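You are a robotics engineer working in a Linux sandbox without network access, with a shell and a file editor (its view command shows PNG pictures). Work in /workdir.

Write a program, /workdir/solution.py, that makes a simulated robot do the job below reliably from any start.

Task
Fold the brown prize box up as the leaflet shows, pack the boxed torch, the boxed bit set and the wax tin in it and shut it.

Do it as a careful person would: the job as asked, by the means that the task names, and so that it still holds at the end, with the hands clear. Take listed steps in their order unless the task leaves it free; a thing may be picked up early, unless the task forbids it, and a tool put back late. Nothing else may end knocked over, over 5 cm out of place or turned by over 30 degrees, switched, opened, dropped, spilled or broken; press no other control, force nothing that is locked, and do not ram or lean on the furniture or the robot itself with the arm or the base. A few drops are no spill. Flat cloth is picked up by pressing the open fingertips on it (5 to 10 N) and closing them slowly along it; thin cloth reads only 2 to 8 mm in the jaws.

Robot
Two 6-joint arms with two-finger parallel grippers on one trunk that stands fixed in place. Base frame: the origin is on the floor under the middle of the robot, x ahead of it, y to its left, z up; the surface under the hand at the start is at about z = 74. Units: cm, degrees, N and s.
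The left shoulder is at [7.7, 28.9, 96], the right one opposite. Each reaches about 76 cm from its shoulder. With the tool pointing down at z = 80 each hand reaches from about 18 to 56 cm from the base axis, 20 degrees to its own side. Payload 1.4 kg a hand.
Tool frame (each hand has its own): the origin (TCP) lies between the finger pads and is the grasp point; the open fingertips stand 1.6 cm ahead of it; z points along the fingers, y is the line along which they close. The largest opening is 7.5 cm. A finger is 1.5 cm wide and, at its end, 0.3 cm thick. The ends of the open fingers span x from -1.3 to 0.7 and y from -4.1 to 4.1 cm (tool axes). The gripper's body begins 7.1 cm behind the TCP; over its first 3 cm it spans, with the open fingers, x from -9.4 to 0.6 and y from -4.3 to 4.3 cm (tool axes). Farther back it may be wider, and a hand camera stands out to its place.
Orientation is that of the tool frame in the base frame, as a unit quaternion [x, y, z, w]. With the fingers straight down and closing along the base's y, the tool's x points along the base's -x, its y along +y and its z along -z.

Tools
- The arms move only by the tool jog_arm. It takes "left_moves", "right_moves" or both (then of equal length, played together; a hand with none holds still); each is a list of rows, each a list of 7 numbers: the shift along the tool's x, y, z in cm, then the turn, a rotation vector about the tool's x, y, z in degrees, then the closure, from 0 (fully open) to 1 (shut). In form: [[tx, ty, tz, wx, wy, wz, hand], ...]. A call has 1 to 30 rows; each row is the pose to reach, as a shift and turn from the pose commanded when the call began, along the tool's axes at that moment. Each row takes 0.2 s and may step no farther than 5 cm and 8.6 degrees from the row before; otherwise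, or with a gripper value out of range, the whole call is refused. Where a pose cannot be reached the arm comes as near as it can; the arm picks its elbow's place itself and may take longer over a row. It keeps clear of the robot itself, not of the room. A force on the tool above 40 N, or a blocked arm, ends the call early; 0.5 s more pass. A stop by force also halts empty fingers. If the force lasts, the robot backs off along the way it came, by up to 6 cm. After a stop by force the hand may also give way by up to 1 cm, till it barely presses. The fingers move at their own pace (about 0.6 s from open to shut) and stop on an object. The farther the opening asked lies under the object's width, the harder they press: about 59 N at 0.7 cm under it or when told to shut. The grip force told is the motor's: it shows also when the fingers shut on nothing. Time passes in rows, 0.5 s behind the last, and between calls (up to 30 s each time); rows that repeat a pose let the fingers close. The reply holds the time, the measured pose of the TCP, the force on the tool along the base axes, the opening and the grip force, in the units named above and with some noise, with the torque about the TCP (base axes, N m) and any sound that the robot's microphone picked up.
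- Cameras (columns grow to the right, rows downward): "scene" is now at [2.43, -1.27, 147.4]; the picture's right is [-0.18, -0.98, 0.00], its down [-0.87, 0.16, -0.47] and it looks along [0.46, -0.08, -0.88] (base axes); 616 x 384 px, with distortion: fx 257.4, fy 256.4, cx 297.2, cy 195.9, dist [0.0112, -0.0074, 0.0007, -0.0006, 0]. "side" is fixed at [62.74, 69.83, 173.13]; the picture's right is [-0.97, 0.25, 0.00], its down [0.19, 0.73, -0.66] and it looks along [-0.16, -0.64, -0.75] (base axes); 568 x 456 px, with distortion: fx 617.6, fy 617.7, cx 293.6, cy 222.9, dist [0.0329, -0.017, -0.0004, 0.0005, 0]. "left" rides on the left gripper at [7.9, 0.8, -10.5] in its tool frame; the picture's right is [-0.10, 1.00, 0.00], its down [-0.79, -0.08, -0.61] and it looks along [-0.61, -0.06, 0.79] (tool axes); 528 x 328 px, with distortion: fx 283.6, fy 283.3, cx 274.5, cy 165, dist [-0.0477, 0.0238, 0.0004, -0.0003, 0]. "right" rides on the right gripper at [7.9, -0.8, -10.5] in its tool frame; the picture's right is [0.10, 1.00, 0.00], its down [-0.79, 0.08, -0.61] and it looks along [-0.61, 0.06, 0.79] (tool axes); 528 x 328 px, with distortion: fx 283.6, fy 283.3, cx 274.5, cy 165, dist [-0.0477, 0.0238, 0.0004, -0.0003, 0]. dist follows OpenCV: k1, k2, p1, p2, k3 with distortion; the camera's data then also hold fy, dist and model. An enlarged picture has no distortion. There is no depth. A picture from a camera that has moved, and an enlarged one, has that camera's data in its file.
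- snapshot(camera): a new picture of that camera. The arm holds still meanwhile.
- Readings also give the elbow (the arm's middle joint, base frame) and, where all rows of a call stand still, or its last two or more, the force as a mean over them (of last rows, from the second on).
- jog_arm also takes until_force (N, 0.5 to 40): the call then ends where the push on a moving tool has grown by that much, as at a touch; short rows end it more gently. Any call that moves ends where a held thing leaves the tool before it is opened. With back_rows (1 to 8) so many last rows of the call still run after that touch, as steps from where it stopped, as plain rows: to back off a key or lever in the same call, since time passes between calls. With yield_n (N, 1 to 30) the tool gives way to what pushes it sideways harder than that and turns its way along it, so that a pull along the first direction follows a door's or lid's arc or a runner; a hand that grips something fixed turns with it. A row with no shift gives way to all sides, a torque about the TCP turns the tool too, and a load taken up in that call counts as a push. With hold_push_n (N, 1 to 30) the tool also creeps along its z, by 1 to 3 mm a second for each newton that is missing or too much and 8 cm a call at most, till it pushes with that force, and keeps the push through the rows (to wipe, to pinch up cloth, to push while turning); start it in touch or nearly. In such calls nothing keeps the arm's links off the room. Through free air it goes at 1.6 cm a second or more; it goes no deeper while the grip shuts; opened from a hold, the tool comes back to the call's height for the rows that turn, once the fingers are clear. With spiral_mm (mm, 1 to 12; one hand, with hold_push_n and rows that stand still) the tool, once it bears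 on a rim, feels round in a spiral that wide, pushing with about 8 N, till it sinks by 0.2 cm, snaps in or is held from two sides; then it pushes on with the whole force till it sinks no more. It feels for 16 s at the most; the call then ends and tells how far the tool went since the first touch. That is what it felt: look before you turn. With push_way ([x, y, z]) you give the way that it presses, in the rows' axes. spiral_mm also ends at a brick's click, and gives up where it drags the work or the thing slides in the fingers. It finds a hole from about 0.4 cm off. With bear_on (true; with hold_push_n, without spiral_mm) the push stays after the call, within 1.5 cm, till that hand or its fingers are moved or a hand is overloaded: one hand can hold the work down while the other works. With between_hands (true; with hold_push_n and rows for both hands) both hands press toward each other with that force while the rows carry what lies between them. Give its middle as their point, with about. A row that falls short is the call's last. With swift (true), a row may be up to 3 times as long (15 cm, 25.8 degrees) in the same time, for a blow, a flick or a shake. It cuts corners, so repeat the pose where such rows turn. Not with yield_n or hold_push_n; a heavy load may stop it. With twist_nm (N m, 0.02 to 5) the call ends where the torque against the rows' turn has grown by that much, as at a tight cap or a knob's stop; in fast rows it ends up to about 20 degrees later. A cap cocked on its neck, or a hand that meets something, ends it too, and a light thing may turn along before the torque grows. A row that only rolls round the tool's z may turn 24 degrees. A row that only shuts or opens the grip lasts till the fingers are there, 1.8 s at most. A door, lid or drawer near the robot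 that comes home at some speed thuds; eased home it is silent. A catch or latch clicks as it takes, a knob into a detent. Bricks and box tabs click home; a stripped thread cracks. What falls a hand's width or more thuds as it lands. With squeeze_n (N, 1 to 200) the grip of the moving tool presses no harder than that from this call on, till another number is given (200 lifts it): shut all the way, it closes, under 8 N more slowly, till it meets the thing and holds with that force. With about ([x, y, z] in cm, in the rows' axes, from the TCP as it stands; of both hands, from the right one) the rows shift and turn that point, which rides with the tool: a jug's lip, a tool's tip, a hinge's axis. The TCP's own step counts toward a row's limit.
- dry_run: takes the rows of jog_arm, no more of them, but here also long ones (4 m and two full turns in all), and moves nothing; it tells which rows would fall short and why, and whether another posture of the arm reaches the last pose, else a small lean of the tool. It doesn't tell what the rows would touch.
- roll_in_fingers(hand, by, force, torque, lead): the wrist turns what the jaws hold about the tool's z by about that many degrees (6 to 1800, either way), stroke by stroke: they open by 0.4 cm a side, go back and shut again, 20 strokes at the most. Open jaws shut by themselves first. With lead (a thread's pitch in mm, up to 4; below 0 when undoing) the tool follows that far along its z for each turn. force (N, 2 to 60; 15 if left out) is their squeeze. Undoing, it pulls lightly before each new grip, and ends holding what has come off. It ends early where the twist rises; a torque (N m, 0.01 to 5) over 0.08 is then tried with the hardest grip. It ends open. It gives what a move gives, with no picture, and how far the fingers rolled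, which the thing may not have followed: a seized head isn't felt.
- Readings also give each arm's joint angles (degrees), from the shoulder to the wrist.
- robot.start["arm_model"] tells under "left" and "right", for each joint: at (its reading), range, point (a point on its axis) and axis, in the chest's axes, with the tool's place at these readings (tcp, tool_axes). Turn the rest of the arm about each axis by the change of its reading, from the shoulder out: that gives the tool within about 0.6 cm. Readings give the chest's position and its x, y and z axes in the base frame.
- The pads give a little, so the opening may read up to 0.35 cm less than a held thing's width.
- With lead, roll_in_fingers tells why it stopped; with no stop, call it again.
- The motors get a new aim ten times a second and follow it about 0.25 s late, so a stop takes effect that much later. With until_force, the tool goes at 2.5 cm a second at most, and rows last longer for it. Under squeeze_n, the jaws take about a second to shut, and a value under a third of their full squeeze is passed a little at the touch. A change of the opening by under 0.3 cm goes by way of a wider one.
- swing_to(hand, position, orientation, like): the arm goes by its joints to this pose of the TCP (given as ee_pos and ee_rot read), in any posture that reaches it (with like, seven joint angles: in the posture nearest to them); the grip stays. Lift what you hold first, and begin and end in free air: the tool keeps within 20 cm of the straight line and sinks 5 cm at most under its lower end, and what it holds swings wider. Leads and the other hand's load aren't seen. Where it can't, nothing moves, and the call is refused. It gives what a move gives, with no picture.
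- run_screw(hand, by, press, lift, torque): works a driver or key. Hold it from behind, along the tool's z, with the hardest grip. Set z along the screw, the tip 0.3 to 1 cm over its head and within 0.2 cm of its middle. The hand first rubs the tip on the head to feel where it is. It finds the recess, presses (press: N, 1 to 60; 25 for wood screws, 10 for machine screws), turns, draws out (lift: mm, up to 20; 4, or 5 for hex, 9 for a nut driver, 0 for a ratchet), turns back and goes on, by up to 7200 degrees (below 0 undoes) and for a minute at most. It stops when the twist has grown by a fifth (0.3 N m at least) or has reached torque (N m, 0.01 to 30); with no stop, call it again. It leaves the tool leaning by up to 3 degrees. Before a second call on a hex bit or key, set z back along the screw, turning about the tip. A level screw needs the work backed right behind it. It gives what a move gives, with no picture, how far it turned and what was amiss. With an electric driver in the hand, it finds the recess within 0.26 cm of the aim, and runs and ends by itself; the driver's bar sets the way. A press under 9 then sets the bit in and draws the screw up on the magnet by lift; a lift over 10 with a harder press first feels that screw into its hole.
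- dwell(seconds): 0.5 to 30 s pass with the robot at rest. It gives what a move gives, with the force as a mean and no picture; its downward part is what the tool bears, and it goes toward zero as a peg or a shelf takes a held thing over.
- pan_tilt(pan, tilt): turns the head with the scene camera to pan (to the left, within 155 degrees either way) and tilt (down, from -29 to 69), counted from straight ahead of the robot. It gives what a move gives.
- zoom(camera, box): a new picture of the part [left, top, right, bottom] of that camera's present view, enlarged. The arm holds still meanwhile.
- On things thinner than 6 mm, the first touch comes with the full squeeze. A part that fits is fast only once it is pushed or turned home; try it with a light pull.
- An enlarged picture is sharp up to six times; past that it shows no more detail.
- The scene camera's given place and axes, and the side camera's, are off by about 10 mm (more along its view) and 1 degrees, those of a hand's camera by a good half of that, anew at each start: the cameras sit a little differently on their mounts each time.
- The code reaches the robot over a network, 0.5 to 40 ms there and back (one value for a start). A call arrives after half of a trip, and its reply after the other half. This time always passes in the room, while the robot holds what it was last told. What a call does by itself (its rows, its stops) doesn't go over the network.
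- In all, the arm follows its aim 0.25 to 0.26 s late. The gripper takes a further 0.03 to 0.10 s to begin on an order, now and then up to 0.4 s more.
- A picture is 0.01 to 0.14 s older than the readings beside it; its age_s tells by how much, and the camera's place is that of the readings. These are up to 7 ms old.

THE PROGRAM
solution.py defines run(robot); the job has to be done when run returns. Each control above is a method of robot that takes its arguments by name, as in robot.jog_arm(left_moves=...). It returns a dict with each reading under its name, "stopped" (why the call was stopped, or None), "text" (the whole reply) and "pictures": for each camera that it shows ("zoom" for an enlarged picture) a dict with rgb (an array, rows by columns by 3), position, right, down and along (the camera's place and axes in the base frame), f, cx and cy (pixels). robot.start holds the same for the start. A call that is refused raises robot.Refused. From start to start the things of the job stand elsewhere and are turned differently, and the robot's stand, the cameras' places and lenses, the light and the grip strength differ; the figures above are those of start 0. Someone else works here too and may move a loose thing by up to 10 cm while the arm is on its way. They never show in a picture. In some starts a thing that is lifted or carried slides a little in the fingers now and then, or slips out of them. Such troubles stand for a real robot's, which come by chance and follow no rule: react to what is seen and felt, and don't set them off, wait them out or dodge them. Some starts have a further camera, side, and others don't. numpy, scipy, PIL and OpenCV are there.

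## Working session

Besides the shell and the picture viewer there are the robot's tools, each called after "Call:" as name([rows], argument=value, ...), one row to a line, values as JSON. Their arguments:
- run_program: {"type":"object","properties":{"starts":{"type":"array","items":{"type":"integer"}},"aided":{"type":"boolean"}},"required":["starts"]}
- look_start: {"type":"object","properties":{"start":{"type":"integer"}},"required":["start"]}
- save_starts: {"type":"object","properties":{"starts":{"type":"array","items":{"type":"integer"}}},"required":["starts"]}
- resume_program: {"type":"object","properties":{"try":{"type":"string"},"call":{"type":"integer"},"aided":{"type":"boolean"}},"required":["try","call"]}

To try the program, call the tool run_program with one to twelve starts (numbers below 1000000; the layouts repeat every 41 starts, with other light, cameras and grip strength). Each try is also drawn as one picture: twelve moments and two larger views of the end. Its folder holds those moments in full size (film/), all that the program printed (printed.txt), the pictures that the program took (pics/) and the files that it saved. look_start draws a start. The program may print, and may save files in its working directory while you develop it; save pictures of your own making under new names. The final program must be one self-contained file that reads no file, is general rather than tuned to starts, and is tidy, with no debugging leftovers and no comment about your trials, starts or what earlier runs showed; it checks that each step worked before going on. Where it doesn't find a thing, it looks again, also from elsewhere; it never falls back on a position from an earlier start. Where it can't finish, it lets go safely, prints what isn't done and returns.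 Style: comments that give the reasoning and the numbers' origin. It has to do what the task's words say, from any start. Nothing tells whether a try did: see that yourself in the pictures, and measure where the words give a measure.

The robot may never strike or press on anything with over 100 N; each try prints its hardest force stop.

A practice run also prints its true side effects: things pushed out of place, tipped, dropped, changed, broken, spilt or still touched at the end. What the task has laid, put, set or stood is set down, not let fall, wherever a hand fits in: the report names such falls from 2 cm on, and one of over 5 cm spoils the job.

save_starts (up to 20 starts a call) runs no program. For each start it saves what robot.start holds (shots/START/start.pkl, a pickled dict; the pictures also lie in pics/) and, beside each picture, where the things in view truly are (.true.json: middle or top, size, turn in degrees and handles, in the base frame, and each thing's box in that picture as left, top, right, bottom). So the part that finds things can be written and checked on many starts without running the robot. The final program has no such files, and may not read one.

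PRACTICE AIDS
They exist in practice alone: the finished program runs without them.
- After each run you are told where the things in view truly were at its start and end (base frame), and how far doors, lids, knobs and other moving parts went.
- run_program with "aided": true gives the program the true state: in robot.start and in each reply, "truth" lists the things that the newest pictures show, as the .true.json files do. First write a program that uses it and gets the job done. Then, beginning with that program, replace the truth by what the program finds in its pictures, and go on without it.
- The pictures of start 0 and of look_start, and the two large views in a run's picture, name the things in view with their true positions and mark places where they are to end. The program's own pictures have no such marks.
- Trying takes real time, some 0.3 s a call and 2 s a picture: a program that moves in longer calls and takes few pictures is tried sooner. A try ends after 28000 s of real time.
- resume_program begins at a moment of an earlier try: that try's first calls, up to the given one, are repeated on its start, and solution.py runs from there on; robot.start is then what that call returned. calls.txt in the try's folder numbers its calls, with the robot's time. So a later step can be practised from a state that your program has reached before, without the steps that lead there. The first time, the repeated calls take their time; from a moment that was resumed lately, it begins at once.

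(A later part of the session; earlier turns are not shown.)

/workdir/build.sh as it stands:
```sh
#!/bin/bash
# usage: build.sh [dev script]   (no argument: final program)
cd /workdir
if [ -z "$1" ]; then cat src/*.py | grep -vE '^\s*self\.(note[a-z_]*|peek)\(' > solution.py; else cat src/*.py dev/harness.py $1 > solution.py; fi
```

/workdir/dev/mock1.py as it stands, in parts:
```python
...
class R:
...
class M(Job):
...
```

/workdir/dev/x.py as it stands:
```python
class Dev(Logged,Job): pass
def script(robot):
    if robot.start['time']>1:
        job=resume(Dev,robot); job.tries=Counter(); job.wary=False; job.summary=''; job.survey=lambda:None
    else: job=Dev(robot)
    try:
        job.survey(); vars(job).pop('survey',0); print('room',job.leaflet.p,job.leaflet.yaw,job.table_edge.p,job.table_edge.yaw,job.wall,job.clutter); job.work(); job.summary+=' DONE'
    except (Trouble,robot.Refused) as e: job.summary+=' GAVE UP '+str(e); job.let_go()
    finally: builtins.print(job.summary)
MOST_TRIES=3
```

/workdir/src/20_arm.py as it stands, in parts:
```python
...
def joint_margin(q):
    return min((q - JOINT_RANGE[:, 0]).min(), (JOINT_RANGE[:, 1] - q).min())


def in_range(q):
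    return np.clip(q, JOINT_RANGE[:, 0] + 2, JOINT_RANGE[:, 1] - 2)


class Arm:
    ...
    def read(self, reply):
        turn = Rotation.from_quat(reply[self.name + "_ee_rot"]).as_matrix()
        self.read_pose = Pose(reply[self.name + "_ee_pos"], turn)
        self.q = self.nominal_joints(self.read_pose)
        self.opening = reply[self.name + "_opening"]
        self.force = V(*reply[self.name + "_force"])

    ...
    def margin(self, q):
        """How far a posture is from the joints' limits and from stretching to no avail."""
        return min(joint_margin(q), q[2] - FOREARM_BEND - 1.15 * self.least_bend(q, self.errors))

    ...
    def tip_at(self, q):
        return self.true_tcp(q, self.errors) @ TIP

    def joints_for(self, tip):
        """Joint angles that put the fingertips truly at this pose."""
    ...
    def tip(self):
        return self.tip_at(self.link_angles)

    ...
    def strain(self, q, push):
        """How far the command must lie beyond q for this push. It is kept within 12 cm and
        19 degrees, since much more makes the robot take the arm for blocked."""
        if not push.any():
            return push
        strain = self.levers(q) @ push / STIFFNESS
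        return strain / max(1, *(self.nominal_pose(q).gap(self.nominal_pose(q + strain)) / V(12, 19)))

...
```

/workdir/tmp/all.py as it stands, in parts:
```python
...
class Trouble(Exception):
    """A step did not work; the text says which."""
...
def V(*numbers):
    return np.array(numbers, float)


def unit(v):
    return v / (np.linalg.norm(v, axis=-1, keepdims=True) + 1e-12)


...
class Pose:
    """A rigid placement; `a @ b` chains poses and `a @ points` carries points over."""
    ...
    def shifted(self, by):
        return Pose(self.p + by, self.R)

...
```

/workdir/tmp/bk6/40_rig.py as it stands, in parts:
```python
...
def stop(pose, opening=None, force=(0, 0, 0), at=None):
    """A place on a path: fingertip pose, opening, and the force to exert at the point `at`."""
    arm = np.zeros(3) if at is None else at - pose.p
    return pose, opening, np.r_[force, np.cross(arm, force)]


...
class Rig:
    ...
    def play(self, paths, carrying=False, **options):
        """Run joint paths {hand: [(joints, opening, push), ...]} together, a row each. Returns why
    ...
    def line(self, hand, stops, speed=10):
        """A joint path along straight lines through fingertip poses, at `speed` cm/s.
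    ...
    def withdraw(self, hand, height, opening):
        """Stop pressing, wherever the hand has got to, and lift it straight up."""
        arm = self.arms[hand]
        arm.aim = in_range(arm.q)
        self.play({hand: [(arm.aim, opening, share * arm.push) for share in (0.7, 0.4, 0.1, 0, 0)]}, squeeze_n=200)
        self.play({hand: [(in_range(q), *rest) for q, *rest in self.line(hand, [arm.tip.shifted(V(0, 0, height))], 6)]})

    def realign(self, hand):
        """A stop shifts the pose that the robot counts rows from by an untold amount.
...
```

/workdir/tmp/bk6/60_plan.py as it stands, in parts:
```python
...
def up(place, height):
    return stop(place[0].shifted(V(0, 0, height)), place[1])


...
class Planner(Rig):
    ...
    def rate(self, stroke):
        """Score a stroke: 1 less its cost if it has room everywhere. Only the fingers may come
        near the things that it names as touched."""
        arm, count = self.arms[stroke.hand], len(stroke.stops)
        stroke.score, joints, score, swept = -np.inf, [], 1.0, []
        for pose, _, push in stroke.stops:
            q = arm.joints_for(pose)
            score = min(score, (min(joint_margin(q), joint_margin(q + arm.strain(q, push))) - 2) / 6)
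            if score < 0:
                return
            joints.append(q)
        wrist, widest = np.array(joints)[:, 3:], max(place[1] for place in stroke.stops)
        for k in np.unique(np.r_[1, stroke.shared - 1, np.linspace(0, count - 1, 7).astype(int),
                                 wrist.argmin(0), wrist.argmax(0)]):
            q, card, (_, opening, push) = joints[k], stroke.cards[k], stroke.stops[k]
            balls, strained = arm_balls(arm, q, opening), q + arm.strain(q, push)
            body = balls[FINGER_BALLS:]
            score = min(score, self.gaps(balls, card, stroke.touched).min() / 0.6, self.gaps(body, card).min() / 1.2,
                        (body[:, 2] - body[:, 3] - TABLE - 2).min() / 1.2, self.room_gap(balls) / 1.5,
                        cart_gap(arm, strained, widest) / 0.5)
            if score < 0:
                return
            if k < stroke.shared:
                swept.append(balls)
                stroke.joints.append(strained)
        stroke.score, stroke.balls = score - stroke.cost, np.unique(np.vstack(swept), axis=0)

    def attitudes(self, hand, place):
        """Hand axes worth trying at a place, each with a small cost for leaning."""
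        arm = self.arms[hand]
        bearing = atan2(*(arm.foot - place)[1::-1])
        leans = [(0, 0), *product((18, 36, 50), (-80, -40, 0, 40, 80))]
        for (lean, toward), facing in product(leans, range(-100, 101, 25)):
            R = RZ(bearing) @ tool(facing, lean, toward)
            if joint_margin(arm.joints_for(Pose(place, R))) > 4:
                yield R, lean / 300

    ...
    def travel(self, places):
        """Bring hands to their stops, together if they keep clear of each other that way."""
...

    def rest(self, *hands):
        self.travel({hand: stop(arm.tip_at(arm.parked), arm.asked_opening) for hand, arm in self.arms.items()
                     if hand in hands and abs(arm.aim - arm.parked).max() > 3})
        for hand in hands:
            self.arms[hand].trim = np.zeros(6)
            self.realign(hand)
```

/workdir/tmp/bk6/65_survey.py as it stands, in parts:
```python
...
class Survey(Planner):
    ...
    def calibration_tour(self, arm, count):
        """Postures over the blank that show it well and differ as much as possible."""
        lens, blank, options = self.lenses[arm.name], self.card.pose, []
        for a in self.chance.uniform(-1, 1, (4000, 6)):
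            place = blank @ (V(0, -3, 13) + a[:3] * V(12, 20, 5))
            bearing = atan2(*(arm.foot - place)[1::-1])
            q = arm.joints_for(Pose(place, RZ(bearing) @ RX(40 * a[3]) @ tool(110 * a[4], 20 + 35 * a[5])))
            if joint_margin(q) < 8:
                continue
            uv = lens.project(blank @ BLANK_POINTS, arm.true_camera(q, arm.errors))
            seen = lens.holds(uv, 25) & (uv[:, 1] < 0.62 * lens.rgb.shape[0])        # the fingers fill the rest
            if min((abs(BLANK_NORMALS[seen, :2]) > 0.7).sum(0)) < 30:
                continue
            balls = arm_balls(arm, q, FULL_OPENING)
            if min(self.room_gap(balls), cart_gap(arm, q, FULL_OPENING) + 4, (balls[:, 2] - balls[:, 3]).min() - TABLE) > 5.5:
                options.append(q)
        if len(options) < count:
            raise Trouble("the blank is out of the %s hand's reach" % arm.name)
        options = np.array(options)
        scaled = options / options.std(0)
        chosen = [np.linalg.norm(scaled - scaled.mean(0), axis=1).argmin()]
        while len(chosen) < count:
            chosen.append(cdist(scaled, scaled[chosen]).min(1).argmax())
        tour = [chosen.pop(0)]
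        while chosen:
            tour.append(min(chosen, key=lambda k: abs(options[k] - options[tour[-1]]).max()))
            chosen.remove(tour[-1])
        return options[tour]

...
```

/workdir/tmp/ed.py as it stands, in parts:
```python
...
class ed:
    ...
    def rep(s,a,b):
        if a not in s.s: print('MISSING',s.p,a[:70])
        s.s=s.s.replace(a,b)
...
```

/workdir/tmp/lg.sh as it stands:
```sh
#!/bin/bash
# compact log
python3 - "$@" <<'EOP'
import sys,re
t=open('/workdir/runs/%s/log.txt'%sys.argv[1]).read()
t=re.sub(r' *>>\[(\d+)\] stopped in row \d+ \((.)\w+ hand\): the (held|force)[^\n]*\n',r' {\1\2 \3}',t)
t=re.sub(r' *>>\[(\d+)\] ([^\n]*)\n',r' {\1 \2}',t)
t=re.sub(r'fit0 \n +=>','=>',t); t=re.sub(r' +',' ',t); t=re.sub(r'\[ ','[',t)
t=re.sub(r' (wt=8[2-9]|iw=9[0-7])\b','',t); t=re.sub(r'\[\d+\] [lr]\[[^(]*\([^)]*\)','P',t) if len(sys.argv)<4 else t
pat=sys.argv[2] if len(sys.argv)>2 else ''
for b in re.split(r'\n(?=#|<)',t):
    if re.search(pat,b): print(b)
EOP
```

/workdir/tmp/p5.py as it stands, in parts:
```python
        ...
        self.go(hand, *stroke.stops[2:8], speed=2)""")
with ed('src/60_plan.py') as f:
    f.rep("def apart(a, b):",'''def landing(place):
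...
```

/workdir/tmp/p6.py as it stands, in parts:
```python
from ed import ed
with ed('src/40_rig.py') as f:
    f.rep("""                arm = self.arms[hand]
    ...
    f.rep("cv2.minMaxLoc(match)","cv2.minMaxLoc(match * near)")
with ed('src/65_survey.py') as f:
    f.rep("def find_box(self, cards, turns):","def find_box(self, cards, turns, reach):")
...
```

```bash
cd /workdir && cat > tmp/p.py <<'E'
from ed import ed
with ed('src/60_plan.py') as f:
    f.rep("(min(joint_margin(q), joint_margin(q + arm.strain(q, push))) - 2) / 6","(min(arm.margin(q), arm.margin(q + arm.strain(q, push))) - 2) / 6")
    f.rep("if joint_margin(arm.joints_for(Pose(place, R))) > 4:","if arm.margin(arm.joints_for(Pose(place, R))) > 4:")
    f.rep('''    def rest(self, *hands):
        self.travel({hand: stop(arm.tip_at(arm.parked), arm.asked_opening) for hand, arm in self.arms.items()
                     if hand in hands and abs(arm.aim - arm.parked).max() > 3})
        for hand in hands:
            self.arms[hand].trim = np.zeros(6)
            self.realign(hand)
''','''    def rest(self, *hands):
        """Park these hands. If they are stopped on the way, they go on from where they have got to."""
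        for _ in range(4):
            for hand in hands:
                self.arms[hand].trim = np.zeros(6)
                self.realign(hand)
            away = {hand: stop(arm.tip_at(arm.parked), arm.asked_opening) for hand, arm in self.arms.items()
                    if hand in hands and abs(arm.aim - arm.parked).max() > 3}
            if not away:
                return
            with suppress(Trouble):
                self.travel(away)
        raise Trouble("the hands could not be taken away")
''')
with ed('src/65_survey.py') as f:
    f.rep("if joint_margin(q) < 8:","if joint_margin(q) < 8 or q[2] < 45:          # how far the arm may stretch is not known yet")
with ed('src/40_rig.py') as f:
    f.rep('''        """Stop pressing, wherever the hand has got to, and lift it straight up."""''','''        """Stop pressing, wherever the hand has got to, and lift it; a stretched arm also draws it in."""''')
    f.rep('''        self.play({hand: [(in_range(q), *rest) for q, *rest in self.line(hand, [arm.tip.shifted(V(0, 0, height))], 6)]})''',
'''        clear = arm.tip.shifted(V(0, 0, height))
        if arm.margin(arm.joints_for(clear)) < 2:
            clear = clear.shifted(0.4 * height * unit((arm.foot - clear.p) * V(1, 1, 0)))
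        self.play({hand: [(in_range(q), *rest) for q, *rest in self.line(hand, [clear], 6)]})''')
E
PYTHONPATH=tmp python tmp/p.py; cat dev/mock1.py; bash tmp/lg.sh 081_start58 | cut -c1-220 | tail -42
```

```text
import sys;sys.path.insert(0,'/workdir/dev')
from off import *
import time
class R:
    class Refused(Exception): pass
    def __init__(s,n):
        s.start=pickle.load(open(f'/workdir/shots/{n}/start.pkl','rb')); s.all=[t for f in glob.glob(f'/workdir/shots/{n}/pics/*.true.json') for t in json.load(open(f))['things']]; s.truth={t['name']:t for t in s.all}
class M(Job):
    T=0
    def play(s,paths,**k):
        if min(joint_margin(q) for path in paths.values() for q, *_ in path) < 1.0: raise Trouble("a pose is out of reach")
        for h,p in paths.items(): a=s.arms[h]; a.aim=a.q=p[-1][0]; a.asked_opening=p[-1][1]; a.opening=max(p[-1][1],3); a.push=p[-1][2]
        s.T+=0.5+0.2*max(map(len,paths.values())); s.clicked=True
    def wait(s,t): s.T+=t
    def nothing(s,*a,**k): pass
    peek=note=settle=realign=note_grip=nothing
    def dry_run(s,rows): return []
    def noted(s,b):
        if not s.rehearsing: s.log+='%s%d'%(b[1].hand[0],round(b[0]*10))
    def note_trouble(s,e): s.log+='!'+str(e)[:12].replace(' ','_')
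    def note_step(s,what,goal=None): s.wary=False; s.log+=' '+('(%.0f,%.0f,%.0f)'%(*goal.p[:2],goal.yaw) if goal else what[:2]+''.join(w[0] for w in what.split()[2:]).upper())
    def hand_view(s,h): return s.lenses[h]
    def pack_stroke(s,item):
        k=s.carry_stroke(item,s.places_for(item)); s.approach({k.hand:k.stops[0]}); s.go(k.hand,*k.stops[1:],k.stops[-2])
        P=k.stops[-1][0]@k.detail[0].inv()@item.pose; item.pose=Pose(P.p,RZ(P.yaw)); item.packed=True
    def observe(s,*g): s.rest(*HANDS)
    def survey(s):
        s.run({hand: s.through(hand, [arm.parked], FULL_OPENING) for hand, arm in s.arms.items()})
        s.card=Card(true_box(s)); s.fix=Pose(); s.items=[i.at(None) for i in ITEMS]; true_items(s)
        B=[t['centre'] for t in s.robot.all if t['name']=='steel ball'] or [(s.card.pose.p[0]-2,32)]; x=B[0][0]; C=s.card.corners
        s.table_edge=on_table(x-14.2,0,0); s.leaflet=on_table(C[:,0].max()+3.5,s.card.pose.p[1]+17,0)
        s.wall,s.clutter=min(-47,C[:,1].min()-5),max((i.pose@i.rim)[:,1].max()+3.5 for i in s.items)
if __name__=='__main__':
  for n in sys.argv[1:]:
    j=M(R(n)); j.log=''; t=time.time()
    try: j.survey(); j.work()
    except Trouble as e: j.log+=' GAVE UP '+str(e)
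    print(n,'e%.0f'%j.table_edge.p[0],' '.join(w for w in j.log.split() if os.environ.get('ALL') or re.search(r'[(!-]|[lr][012](?!\d)|^\D*$',w)),'T%.0f cpu%.0f'%(j.T,time.time()-t),flush=True)
#177 bend far front ear <0.61 l[7 11]z[-1 3] r[5 -18]z[0 0]> held:148,74e-0.1,-0.3 => [188 371s] (40.0,-12.7,-2.9) fs=76 ffe=85 T (40.0,-12.7,-2.9) ns=76 nbe=-1 fs=74 
#188 crease inner wall <0.25 l[-2 15]z[0 1] r[4 -6]z[1 -6]> (-22, -30, -7):0e-0.1,-0.1 |:4,2,2e0.2,-0.2 |:6,4,4e0.2,-0.1 |:8,6,5e0.3,-0.1 |:18,11,10e-0.1,-0.7 :52,16,12e-1.2,0.1 :90,3,-2e0.4,0.6 :18,13,87e0.1,-0.4 => [20
#208 roll front wall <0.74 l[-4 7]z[-6 0] r[7 7]z[0 0]> <0.85 l[-4 13]z[0 6] r[-4 -4]z[-2 -5]> :90,7,63,90e-0.2,-0.3 0:89,8,83,89,75e-0.5,-0.5 0:91,8,86,92,76/3.7 8:91,15,100,92,79/3.7 {226l held} {229l held}6:90,26,115,
<0.57 r[-8 -11]z[0 0] l[5 7]z[6 5]> #265 move to (36.5,-7.0,16.0) <1.00 l[-9 0]z[0 0]> => [272 525s] (36.5,-7.1,15.6) nbe=0 T (36.5,-7.1,15.2) 
#272 bend near back ear <0.57 r[-9 -11]z[0 0] l[5 7]z[6 5]> held:147,89e-0.2,0.2 => [284 558s] (36.5,-7.1,15.3) nbe=84 T (36.5,-7.2,15.3) 
#284 bend far back ear <0.43 r[9 -11]z[0 0] l[0 7]z[1 3]> held:103,89e-0.2,-0.2 => [295 591s] (36.5,-7.2,15.3) fbe=56 T (36.5,-7.2,15.3) fbe=58 
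#295 bend far back ear <0.56 r[7 -11]z[-2 -2] l[5 7]z[0 3]> held:152,89e0.1,-0.2 => [306 615s] (36.6,-7.3,15.2) fbe=85 T (36.5,-7.3,15.2) fbe=87 
#306 lift near wing <0.82 r[-8 -19]z[-1 0]> | sq:0/6.5 9:26/6.3 | sq:9/6.8 14:46/6.1 => [327 653s] (36.4,-7.4,14.9) nW=20 T (36.4,-7.4,15.1) nW=22 fbe=87 
#327 bend near wing <0.65 r[-9 -19]z[-3 0]> 0.47:54e-0.9,-0.2 0.18:126e0.3,0.2 => [338 680s] (36.6,-7.5,14.4) nW=71 T (36.6,-7.5,14.2) fbe=87 
#338 lift far wing <0.76 r[8 -19]z[1 0]> | sq:0/6.7 9:25/6.5 | sq:9/6.2 14:44/5.8 => [361 717s] (36.5,-7.4,14.2) fW=15 T (36.6,-7.5,14.0) fbe=87 fW=20 
#361 bend far wing <0.77 r[9 -19]z[3 0]> 0.25:71e0.1,-0.3 0.22:134e0.3,-0.1 => [372 744s] (36.6,-7.6,14.4) fW=78 T (36.6,-7.6,14.1) fbe=87 
#372 lift lid flap <0.78 r[0 -26]z[0 -1]> | sq:0/6.8 9:25/6.5 | sq:10/6.1 14:44/5.5 => [392 778s] (36.5,-7.3,14.5) lf=18 T (36.5,-7.2,14.4) lf=21 fbe=87 
#392 bend lid flap <0.55 r[-2 -27]z[0 -3]> 0.22:71e0.7,-0.1 0.18:141e0.6,-0.1 => [403 801s] (36.4,-7.4,14.7) lf=83 T (36.4,-7.4,14.6) lf=81 fbe=87 
#403 lift lid <0.94 r[9 -19]z[0 -2] l[-4 3]z[1 3]> P l=3 lf=81 fbe=87 fW=88
=> [415 832s] (36.5,-7.3,15.8) bw=14 l=4 T (36.5,-7.3,15.3) bw=-0 l=-0 lf=81 fbe=87 
#415 raise back wall <0.54 r[0 -27]z[0 -2] l[4 3]z[5 4]> :-0,-0e0.2,0.0 :-0,-0e0.3,-0.1 :-0,5e0.3,0.2 :-0,10e-0.1,0.2 :61,8e-0.2,-0.3 :79,7e-0.0,-0.2 :91,17e-0.4,-0.1 P bw=91 l=17 lf=81 nbe=90 fbe=90
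=> [433 870s] (36.3,-7.3,14.4) bw=35 l=18 T (36.5,-7.3,15.3) bw=52 l=5 lf=81 fbe=88 [34.8 11.6] [10.7 17.3] [21.5 18.5]
#433 pack boxed torch TROUBLE NoRoom no hand can get there
[434] (35.7,-5.4,14.9) bw=52 l=5 lf=81 fbe=88
=> [436 870s] (36.3,-7.3,14.4) T (36.5,-7.3,15.3) bw=52 l=5 lf=81 fbe=88 [34.8 11.6] [10.7 17.2] [21.5 18.5]
#436 pack boxed torch TROUBLE NoRoom no hand can get there
[437] (35.7,-5.4,14.9) bw=52 l=5 lf=81 fbe=88
=> [439 870s] (36.3,-7.3,14.3) T (36.5,-7.3,15.3) bw=52 l=5 lf=81 fbe=88 [34.8 11.7] [10.7 17.3] [21.4 18.6]
<-0.35 l[34 7]z[-5 5]> #440 move to (36.5,-4.0,16.0) <1.00 l[-9 0]z[0 0]> => [447 924s] (36.4,-4.3,15.6) T (36.3,-4.2,15.5) bw=43 l=5 lf=81 fbe=87 [34.2 8.1] [10.2 14.2] [21. 15.2]
#447 pack boxed torch <-0.35 l[34 8]z[-5 5]> grip 3.17 [0. 0.1] P bw=43 l=5 lf=81 fbe=87
=> [460 948s] (36.4,-4.5,16.4) T (36.4,-4.4,16.2) bw=43 l=5 lf=81 fbe=87 [-1.3 -3.4] [10.4 14.2] [21.2 15.1]
#460 pack boxed bit set <1.00 l[10 15]z[0 0]> grip 4.18 [0.1 -0. ] P bw=43 l=5 lf=81 fbe=87
=> [473 966s] (36.4,-4.5,16.3) T (36.4,-4.4,16.2) bw=43 l=5 lf=81 fbe=87 [-1.2 -3.4] [2.7 1.5] [21.2 15.1]
#473 pack wax tin <0.80 l[21 15]z[0 0]> grip 4.54 [0.1 0. ] P bw=43 l=5 lf=81 fbe=87
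=> [486 988s] (36.3,-4.5,16.5) T (36.3,-4.4,16.4) bw=43 l=5 lf=81 fbe=87 [-1.2 -3.4] [2.8 1.4] [-4.2 2.7]
#486 shut lid <0.64 r[-7 -4]z[1 -8] l[10 -2]z[4 4]> <0.94 r[-3 -22]z[0 -5] l[0 7]z[1 3]> :43,5,72,77e0.0,0.1 :43,5,72,77e0.2,-0.0 :69,8,72,77e0.1,0.3 :83,9,72,77e0.2,-0.0 :91,19,72,77e0.0,-0.0 :91,38,72,77e0.0,-0.1 :91,3
P bw=91 l=38 lf=81 nbe=90 fbe=90
P bw=91 l=38 lf=81 nbe=90 nW=87 fbe=90 fW=93
P bw=91 l=62 lf=81 nbe=90 nW=90 fbe=90 fW=95
<0.80 l[0 6]z[0 3] r[-3 -1]z[0 -6]> <0.76 r[0 -9]z[0 -6] l[0 6]z[0 3]> P bw=91 l=59 lf=81 nbe=90 fbe=90
P bw=91 lf=89 nbe=90 fbe=90
P l=69 lf=102 nbe=90 fbe=90
P l=84 lf=106 nbe=90 fbe=90
P l=85 lf=104 nbe=90 fbe=89
P l=93 lf=87 nbe=90 fbe=90
=> [535 1056s] (35.8,-3.6,15.9) bw=91 l=90 lf=85 nbe=90 nW=90 fbe=89 fW=89 T (35.8,-3.5,15.6) bw=89 l=93 lf=87 nW=87 fW=87 
```

```bash
cd /workdir && python - <<'E'
s=open('dev/mock1.py').read()
s=s.replace("    j=M(R(n)); j.log=''; t=time.time()\n","    n,*E=n.split(':'); j=M(R(n)); j.log=''; t=time.time()\n    for a,e in zip(j.arms.values(),E): a.errors[3]=float(e); a.errors[6]=0.35*float(e); a.errors[2]=1; n+=':'+e\n")
open('dev/mock1.py','w').write(s)
E
export OMP_NUM_THREADS=1; (python dev/mock1.py 1:-8.4:-1 1:-6:-6 7:3:-6 > tmp/o1.txt 2>&1 &  python dev/mock1.py 16:5:1 3:0:-5 17:-5:0 2:6:6 > tmp/o2.txt 2>&1; wait); cat tmp/o1.txt tmp/o2.txt
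```

```text
1:-8.4:-1 e33 (47,-10,-4)l9 beNSr1 (41,-10,-4)l9 beFFE!the_hands_ha (41,-13,4)l9 beFFEr1 crIW!the_hands_ha (41,-10,-4)l9 roFWl7l7!the_inner_wa roFWl6l6!the_inner_wa roFWl5l7!the_inner_wa roFWl3l5!the_inner_wa roFWl4l7!the_inner_wa roFWl5l6!the_inner_wa GAVE UP could not roll the front wall: the inner wall did not go down T558 cpu43
1:-6:-6 e33 (47,-10,-4)l9 beNSr0 (41,-10,-4)l9 beFSr2 beFFE!the_hands_ha (41,-10,4)l10 roFWl6l6!the_inner_wa roFWl6l8!the_inner_wa roFWl4l8!the_inner_wa roFWl3l6!the_inner_wa roFWl3l6!the_inner_wa roFWl6l6!the_inner_wa GAVE UP could not roll the front wall: the inner wall did not go down T527 cpu34
7:3:-6 e27 (41,-10,-4)l10 beNSr2 beFSr2 roFWl6l8!the_inner_wa roFWl5l7!the_inner_wa roFWl3l7!the_inner_wa roFWl4l5!the_inner_wa roFWl4l8!the_inner_wa roFWl3l6!the_inner_wa GAVE UP could not roll the front wall: the inner wall did not go down T514 cpu25
16:5:1 e23 (38,-10,-4)l10 roFWl7l8!the_inner_wa roFWl6l7!the_inner_wa roFWl5l6!the_inner_wa roFWl5l8!the_inner_wa roFWl4l7!the_inner_wa roFWl4l5!the_inner_wa GAVE UP could not roll the front wall: the inner wall did not go down T512 cpu28
3:0:-5 e28 (42,-10,-4)l10 beNSr2 beFSr2 beFFEl2 roFWl6l8!the_inner_wa roFWl6l7!the_inner_wa roFWl4l7!the_inner_wa roFWl1l7!the_inner_wa roFWl2l5!the_inner_wa roFWl5l7!the_inner_wa GAVE UP could not roll the front wall: the inner wall did not go down T497 cpu25
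17:-5:0 e28 (41,-10,0)l10 roFWl7l8!the_inner_wa roFWl7l7!the_inner_wa roFWl6l7!the_inner_wa roFWl4l5!the_inner_wa roFWl7l5!the_inner_wa roFWl6l5!the_inner_wa GAVE UP could not roll the front wall: the inner wall did not go down T498 cpu25
2:6:6 e18 roFWl4l9!the_inner_wa roFWl3l8!the_inner_wa roFWl3l6!the_inner_wa roFWl3l6!the_inner_wa roFWl4l7!the_inner_wa roFWl2l6!the_inner_wa GAVE UP could not roll the front wall: the inner wall did not go down T505 cpu31
```

```bash
cd /workdir && sed -i 's/a.opening=max(p\[-1\]\[1\],3)/a.opening=max(p[-1][1],0.25)/' dev/mock1.py
export OMP_NUM_THREADS=1; (python dev/mock1.py 1:-8.4:-1 1:-6:-6 7:3:-6 > tmp/o1.txt 2>&1 &  python dev/mock1.py 16:5:1 3:0:-5 17:-5:0 2:6:6 > tmp/o2.txt 2>&1; wait); cat tmp/o1.txt tmp/o2.txt; bash build.sh dev/x.py
```

```text
1:-8.4:-1 e33 (47,-10,-4)l9 beNSr1 (41,-10,-4)l9 beFFE!the_hands_ha (41,-13,4)l9 beFFEr1 crIW!the_hands_ha (41,-10,-4)l9 (41,-7,16)r10 raBWr2 shLr1r8l6r8 T811 cpu61
1:-6:-6 e33 (47,-10,-4)l9 beNSr0 (41,-10,-4)l9 beFSr2 beFFE!the_hands_ha (41,-10,4)l10 (41,-7,16)r10 beFBE!the_hands_ha (41,-10,16)r10 beFW!no_hand_can_ (41,-10,8)r10 raBW!the_hands_ha (41,-7,12)r10 shLr1r8l6r8 T829 cpu59
7:3:-6 e27 (41,-10,-4)l10 beNSr2 beFSr2 (35,-7,16)l10 T764 cpu42
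16:5:1 e23 (38,-10,-4)l10 (35,-7,12)l10 T768 cpu45
3:0:-5 e28 (42,-10,-4)l10 beNSr2 beFSr2 beFFEl2 (36,-7,12)l10 T753 cpu43
17:-5:0 e28 (41,-10,0)l10 (36,-7,12)r10 paBT!no_hand_can_ paBT!no_hand_can_ paBT!no_hand_can_ paBT!no_hand_can_ paBT!no_hand_can_ paBT!no_hand_can_ paBT!no_hand_can_ paBT!no_hand_can_ paBT!no_hand_can_ paBT!no_hand_can_ paBT!no_hand_can_ paBT!no_hand_can_ GAVE UP could not pack the boxed torch: no hand can get there T650 cpu86
2:6:6 e18 beFWr0 shLr2r9l8r8 T742 cpu43
```

Call:
run_program(starts=[7,2], aided=true)

```text
start 7: the program ran to its end; ended at 1066 s after 545 calls; force stops 0; side effects: none; picture: runs/082_start7/film.png
truly, at the start (base frame, cm): brown prize box middle [43.5, -7.5, 74.1], turned -177.0 degrees; boxed torch middle [53.2, 10.6, 75.3], turned -22.0 degrees; brown prize box inside top [43.5, -7.6, 74.3], turned -177.0 degrees; boxed bit set middle [38.7, 13.6, 75.0], turned -152.0 degrees; wax tin middle [57.6, 19.9, 75.0], turned -107.0 degrees; brown prize box right side middle [32.8, -8.0, 74.1], turned to 0.0 degrees (shut 90.0, open 0.0); brown prize box right front ear middle [32.3, 1.9, 74.1], turned to -0.0 degrees (shut 90.0, open 0.0); brown prize box right back ear middle [33.2, -17.6, 74.1], turned to 0.0 degrees (shut 90.0, open 0.0); brown prize box front wall middle [43.0, 2.3, 74.1], turned to -0.0 degrees (shut 90.0, open 0.0); brown prize box wall top middle [42.9, 4.6, 74.1], turned to 0.0 degrees (shut 90.0, open 0.0); brown prize box back wall middle [43.9, -17.2, 74.1], turned to -0.0 degrees (shut 90.0, open 0.0); brown prize box inner wall middle [42.8, 7.0, 74.1], turned to 0.0 degrees (shut 90.0, open 0.0); brown prize box right lid wing middle [34.6, -27.1, 74.1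], turned to 0.0 degrees (shut 90.0, open 0.0); brown prize box left side middle [54.2, -7.0, 74.1], turned to 0.0 degrees (shut 90.0, open 0.0); brown prize box lid middle [44.4, -26.4, 74.1], turned to 0.0 degrees (shut 90.0, open 0.0); brown prize box left front ear middle [53.7, 2.9, 74.1], turned to -0.0 degrees (shut 90.0, open 0.0)
truly, at the end (base frame, cm): brown prize box middle [35.9, -4.8, 74.1], turned -167.0 degrees; boxed torch middle [31.4, -7.8, 75.6], turned -78.0 degrees; brown prize box inside top [35.9, -5.0, 74.3], turned -167.0 degrees; boxed bit set middle [36.6, -2.2, 75.3], turned -167.0 degrees; wax tin middle [38.0, -8.6, 75.3], turned -85.0 degrees; thumb nut middle [35.2, 39.5, 74.6], turned -90.0 degrees; thumb nut middle [35.2, 45.5, 74.6], turned -90.0 degrees; steel ball middle [42.3, 36.0, 75.9], turned -90.0 degrees; steel ball middle [42.3, 32.0, 75.9], turned -90.0 degrees; steel ball middle [42.3, 40.0, 75.9], turned -90.0 degrees; steel ball middle [42.3, 44.0, 75.9], turned -90.0 degrees; teal cell middle [46.5, 33.8, 75.7], turned -90.0 degrees; teal cell middle [46.5, 42.2, 75.7], turned -90.0 degrees; brown prize box right back ear middle [31.3, -13.3, 76.2], turned to 90.0 degrees (shut 90.0, open 0.0); control board middle [51.4, 38.0, 76.8], turned -90.0 degrees; parts rest middle [50.5, 38.0, 74.8], turned -90.0 degrees
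truly, parts that move: brown prize box right side turns from 90 (shut) to 0 (open) degrees: 0 at the start, 0 to 140.1 on the way, 89 at the end; brown prize box right front ear turns from 90 (shut) to 0 (open) degrees: -0 at the start, -8.2 to 144.6 on the way, 89.5 at the end; brown prize box right back ear turns from 90 (shut) to 0 (open) degrees: 0 at the start, -8.5 to 148 on the way, 90 at the end; brown prize box front wall turns from 90 (shut) to 0 (open) degrees: -0 at the start, -0.3 to 91.8 on the way, 89.3 at the end; brown prize box wall top turns from 90 (shut) to 0 (open) degrees: 0 at the start, -0.3 to 88.4 on the way, 87.4 at the end; brown prize box back wall turns from 90 (shut) to 0 (open) degrees: -0 at the start, -0.7 to 90.7 on the way, 90.6 at the end; brown prize box inner wall turns from 90 (shut) to 0 (open) degrees: 0 at the start, -0.8 to 122.6 on the way, 91.6 at the end; brown prize box right lid wing turns from 90 (shut) to 0 (open) degrees: 0 at the start, 0 to 117.4 on the way, 86.4 at the end
 mo liNS beNS beNS liFS!T beFS!N mo beFS liFS beFS beNFE beFFE beFFE crIW roFW mo beNBE beFBE beFBE liNW beNW liFW beFW liLF beLF liL raBW paBT paBBS paWT shL DONE
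end call 545 t 1065.9 cpu 96

start 2: the program ran to its end; ended at 1088 s after 560 calls; force stops 1, the hardest at 40 N; side effects: none; picture: runs/082_start2/film.png
truly, at the start (base frame, cm): brown prize box middle [36.6, -7.3, 74.1], turned -177.0 degrees; boxed torch middle [52.9, 19.3, 75.3], turned 51.0 degrees; brown prize box inside top [36.6, -7.4, 74.3], turned -177.0 degrees; boxed bit set middle [33.6, 14.9, 75.0], turned 17.0 degrees; wax tin middle [23.4, 13.2, 75.0], turned -109.0 degrees; brown prize box right side middle [25.9, -7.8, 74.1], turned to 0.0 degrees (shut 90.0, open 0.0); brown prize box right front ear middle [25.4, 2.0, 74.1], turned to -0.0 degrees (shut 90.0, open 0.0); brown prize box front wall middle [36.1, 2.5, 74.1], turned to -0.0 degrees (shut 90.0, open 0.0); brown prize box wall top middle [36.0, 4.8, 74.1], turned to 0.0 degrees (shut 90.0, open 0.0); brown prize box right back ear middle [26.5, -17.5, 74.1], turned to 0.0 degrees (shut 90.0, open 0.0); steel ball middle [32.3, 32.0, 75.9], turned -90.0 degrees; brown prize box inner wall middle [35.9, 7.2, 74.1], turned to 0.0 degrees (shut 90.0, open 0.0); teal cell middle [36.5, 33.8, 75.7], turned -90.0 degrees; brown prize box back wall middle [37.2, -17.0, 74.1], turned to -0.0 degrees (shut 90.0, open 0.0); steel ball middle [32.3, 36.0, 75.9], turned -90.0 degrees; steel ball middle [32.3, 40.0, 75.9], turned -90.0 degrees
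truly, at the end (base frame, cm): brown prize box middle [32.2, -6.5, 74.1], turned -172.0 degrees; boxed torch middle [31.1, -4.0, 75.6], turned 24.0 degrees; brown prize box inside top [32.3, -6.6, 74.3], turned -172.0 degrees; boxed bit set middle [36.0, -8.9, 75.3], turned -158.0 degrees; wax tin middle [29.8, -11.0, 75.3], turned 11.0 degrees; steel ball middle [32.3, 36.0, 75.9], turned -90.0 degrees; steel ball middle [32.3, 32.0, 75.9], turned -90.0 degrees; steel ball middle [32.3, 40.0, 75.9], turned -90.0 degrees; thumb nut middle [25.2, 39.5, 74.6], turned -90.0 degrees; steel ball middle [32.3, 44.0, 75.9], turned -90.0 degrees; teal cell middle [36.5, 33.8, 75.7], turned -90.0 degrees; thumb nut middle [25.2, 45.5, 74.6], turned -90.0 degrees; teal cell middle [36.5, 42.2, 75.7], turned -90.0 degrees; control board middle [41.4, 38.0, 76.8], turned -90.0 degrees; parts rest middle [40.5, 38.0, 74.8], turned -90.0 degrees; brown prize box right back ear middle [27.0, -14.5, 76.2], turned to 93.3 degrees (shut 90.0, open 0.0)
truly, parts that move: brown prize box right side turns from 90 (shut) to 0 (open) degrees: 0 at the start, 0 to 135.2 on the way, 88.6 at the end; brown prize box right front ear turns from 90 (shut) to 0 (open) degrees: -0 at the start, -1.2 to 143.7 on the way, 89.5 at the end; brown prize box front wall turns from 90 (shut) to 0 (open) degrees: -0 at the start, -0.1 to 92.4 on the way, 89.3 at the end; brown prize box wall top turns from 90 (shut) to 0 (open) degrees: 0 at the start, -0.1 to 84.4 on the way, 82.9 at the end; brown prize box right back ear turns from 90 (shut) to 0 (open) degrees: 0 at the start, -1.2 to 152.3 on the way, 93.3 at the end; brown prize box inner wall turns from 90 (shut) to 0 (open) degrees: 0 at the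 start, -0.9 to 131.2 on the way, 96.1 at the end; brown prize box back wall turns from 90 (shut) to 0 (open) degrees: -0 at the start, -0.9 to 90.7 on the way, 90.5 at the end; brown prize box right lid wing turns from 90 (shut) to 0 (open) degrees: 0 at the start, 0 to 134 on the way, 86 at the end
 mo liNS beNS liFS beFS mo beNFE beFFE beFFE crIW roFW!T roFW beNBE beNBE beFBE beFBE liNW beNW liFW beFW!N mo beFW liLF beLF liL raBW paBT paBBS paWT shL DONE
end call 560 t 1087.7 cpu 101
```

```bash
cd /workdir; bash tmp/lg.sh 082_start7 'side|far front|far back' full | cut -c1-420; bash tmp/lg.sh 082_start7 | tail -1;  bash tmp/lg.sh 082_start2 'roll|far front|back ear|far wing' full | cut -c1-520; bash tmp/lg.sh 082_start2 | tail -1
```

```text
#74 lift near side <0.79 r[-9 0]z[-1 0]> | sq:0/6.7 9:20/6.5 | sq:5/6.8 14:35/6.3 | sq:16/6.3 14:45/5.8 => [100 182s] (42.6,-9.6,0.4) ns=21 T (42.7,-9.6,0.1) 
#100 bend near side <0.15 l[-10 2]z[-2 5]> 0.38:66e-0.2,-0.1 0.21:128e0.6,0.1 => [111 214s] (43.0,-10.1,0.4) ns=75 nfe=3 T (43.1,-10.1,0.1) ns=74 nfe=0 
#111 bend near side <0.76 r[-11 0]z[-3 -2] l[5 14]z[0 0]> held:140,e0.6,0.6 => [122 240s] (43.0,-10.1,0.8) ns=83 T (43.1,-10.2,0.4) nfe=-0 
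#122 lift far side <0.52 r[9 0]z[1 -2]> | sq:0/6.4 9:19/6.1 | sq:5/6.5 {138 stopped in row 10 (right hand): the arm was blocked (hand on something outside); the commanded pose is now the measured one}TROUBLE Trouble a move was stopped (stopped in row 10 (right hand): the arm was blocked (hand on something outside); the commanded pose 
[139] r[10.2 0.2 1.3]e[0. -0.1 -0. ]o3.9 (41.8,-9.6,0.1) ns=82 nfe=-0 fs=11
=> [146 276s] (42.7,-10.1,0.8) fs=10 T (42.8,-10.2,0.3) ns=82 nfe=-0 
#146 bend far side TROUBLE NoRoom no hand can get there
[147] (41.7,-9.6,0.1) ns=82 nfe=-0
=> [149 276s] (42.7,-10.2,0.7) T (42.8,-10.2,0.3) ns=82 nfe=-0 
#159 bend far side <0.27 r[10 0]z[1 -3]> 0.0:8e0.8,-1.5 0.0:8e1.0,-1.6 => [170 320s] (36.5,-11.5,-1.0) T (36.6,-11.5,-1.3) ns=81 fs=8 
#170 lift far side <0.67 r[9 -2]z[1 0]> | sq:8/6.8 14:38/6.4 => [184 344s] (36.6,-11.5,-1.0) fs=16 T (36.7,-11.5,-1.2) ns=81 
#184 bend far side <0.32 r[10 0]z[1 0]> 0.21:84e0.5,-0.1 0.17:141e0.2,0.1 => [195 370s] (36.5,-11.4,-0.3) ns=89 fs=78 T (36.7,-11.5,-0.7) ns=81 fs=81 
#207 bend far front ear <0.43 l[9 11]z[1 3] r[-5 -18]z[0 0]> held:102,79e0.1,0.0 => [218 433s] (36.5,-11.5,-0.2) ffe=59 T (36.7,-11.5,-0.6) ns=82 fs=80 ffe=58 
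#218 bend far front ear <0.67 l[7 11]z[-2 2] r[-5 -18]z[0 0]> held:146,77e-0.0,-0.3 => [229 458s] (36.7,-11.5,-0.5) ns=86 ffe=84 T (36.7,-11.5,-0.6) ns=82 
#308 bend far back ear <0.43 r[9 -11]z[0 0] l[0 7]z[1 3]> held:103,89e-0.3,-0.2 => [319 659s] (36.6,-6.9,15.0) fbe=58 T (36.6,-6.9,15.1) nbe=85 
#319 bend far back ear <0.62 r[7 -11]z[-4 -4] l[5 7]z[0 0]> held:152,89e0.0,-0.2 => [330 684s] (36.5,-6.9,15.2) fbe=86 T (36.5,-6.9,15.1) nbe=85 fbe=88 

#175 bend far front ear <0.43 l[9 11]z[1 3] r[-5 -18]z[0 0]> held:102,79e0.0,0.1 => [186 377s] (34.7,-9.9,2.3) ffe=59 T (34.8,-9.9,2.4) fs=77 
#186 bend far front ear <0.65 l[7 11]z[-2 2] r[0 -18]z[0 0]> held:146,75e-0.2,-0.3 => [197 402s] (34.8,-9.9,2.2) ffe=84 T (34.8,-9.9,2.4) fs=75 
#220 roll front wall <0.38 l[0 7]z[-6 0] r[7 7]z[3 -5]> <0.90 l[0 13]z[0 6] r[-5 -4]z[-1 -3]> :87,4,62,89e-0.1,0.1 0:86,9,87,91,76e-0.4,-0.5 0:92,9,88,100,78/3.7 {237l force}0:87,9,117,89,84/3.8 0:89,7,127,89,85/3.2 0:90,7,130,90,86e0.4,-2.2 0:90,7,131,90,86e0.6,-1.9 TROUBLE Trouble the inner wall did not go down
[244] l[0. 6.7 0.2]e[0. -0.6 -1.9]o2.9 (35.3,-10.2,3.7) fw=90 wt=7 iw=131 ns=86 nfe=90 fs=86 ffe=90
=> [251 500s] (34.7,-9.6,3.9) fw=52 iw=73 ns=76 T (34.8,-9.6,4.0) iw=75 nfe=83 fs=79 
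#251 roll front wall <0.36 l[0 7]z[-6 0] r[7 7]z[2 -5]> <0.81 l[0 8]z[0 7] r[-5 -4]z[-1 -3]> :92,3,75,98e0.3,0.3 0:92,3,80,94,76e0.2,0.2 0:91,5,93,91,76e0.1,0.1 3:91,12,105,91,80/3.6 5:90,17,115,89,82/3.1 4:90,24,116,89,83/2.6 3:89,33,117,89,84e0.6,-0.2 {280l held} {281 stopped (left hand): the held thing left the tool; the commanded pose is now the measured one}0.8:90,72,108e-0.3,-0.0 {285 heard: click, click}=> [292 567s] (34.9,-9.1,3.8) fw=90 wt=90 ns=90 nfe=90 fs=90 ffe=90 T (34.9,-9.0,4.0) 
#292 bend near back ear <0.49 r[-9 -11]z[0 0] l[-5 7]z[0 3]> held:103,89e-0.2,-0.4 => [303 597s] (34.9,-9.2,4.0) nbe=57 T (34.9,-9.2,4.1) 
#303 bend near back ear <0.66 r[-7 -11]z[1 -3] l[0 7]z[0 0]> held:152,89e-0.0,-0.2 => [314 623s] (34.9,-9.2,4.0) nbe=85 T (34.8,-9.2,4.2) nbe=88 
#314 bend far back ear <0.40 r[9 -11]z[0 0] l[-4 3]z[-2 3]> held:102,89e-0.2,-0.3 => [325 654s] (34.8,-8.9,4.0) fbe=59 T (34.7,-8.9,4.2) nbe=88 
#325 bend far back ear <0.64 r[7 -11]z[0 -3] l[0 7]z[-3 1]> held:153,89e0.2,-0.3 => [336 679s] (34.8,-8.9,4.1) fbe=86 T (34.8,-8.9,4.2) nbe=88 fbe=88 
#368 lift far wing <0.78 r[8 -19]z[1 0]> | sq:0/6.8 9:24/6.5 | sq:8/6.7 14:44/6.2 => [388 780s] (34.9,-9.0,3.7) fW=16 T (34.9,-9.0,3.9) nbe=88 nW=77 fbe=88 fW=20 
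#388 bend far wing TROUBLE NoRoom no hand can get there
[389] (35.4,-9.7,3.7) nbe=88 nW=77 fbe=88 fW=20
=> [391 780s] (34.9,-9.0,3.7) fW=18 T (34.9,-9.0,3.9) nbe=88 nW=77 fbe=88 fW=20 
#399 bend far wing <0.62 r[9 -19]z[1 0]> 0.2:84e0.6,-0.2 0.19:134e0.3,-0.1 => [410 824s] (32.5,-7.3,7.6) fW=79 T (32.5,-7.3,7.8) nbe=88 nW=77 fbe=88 
```

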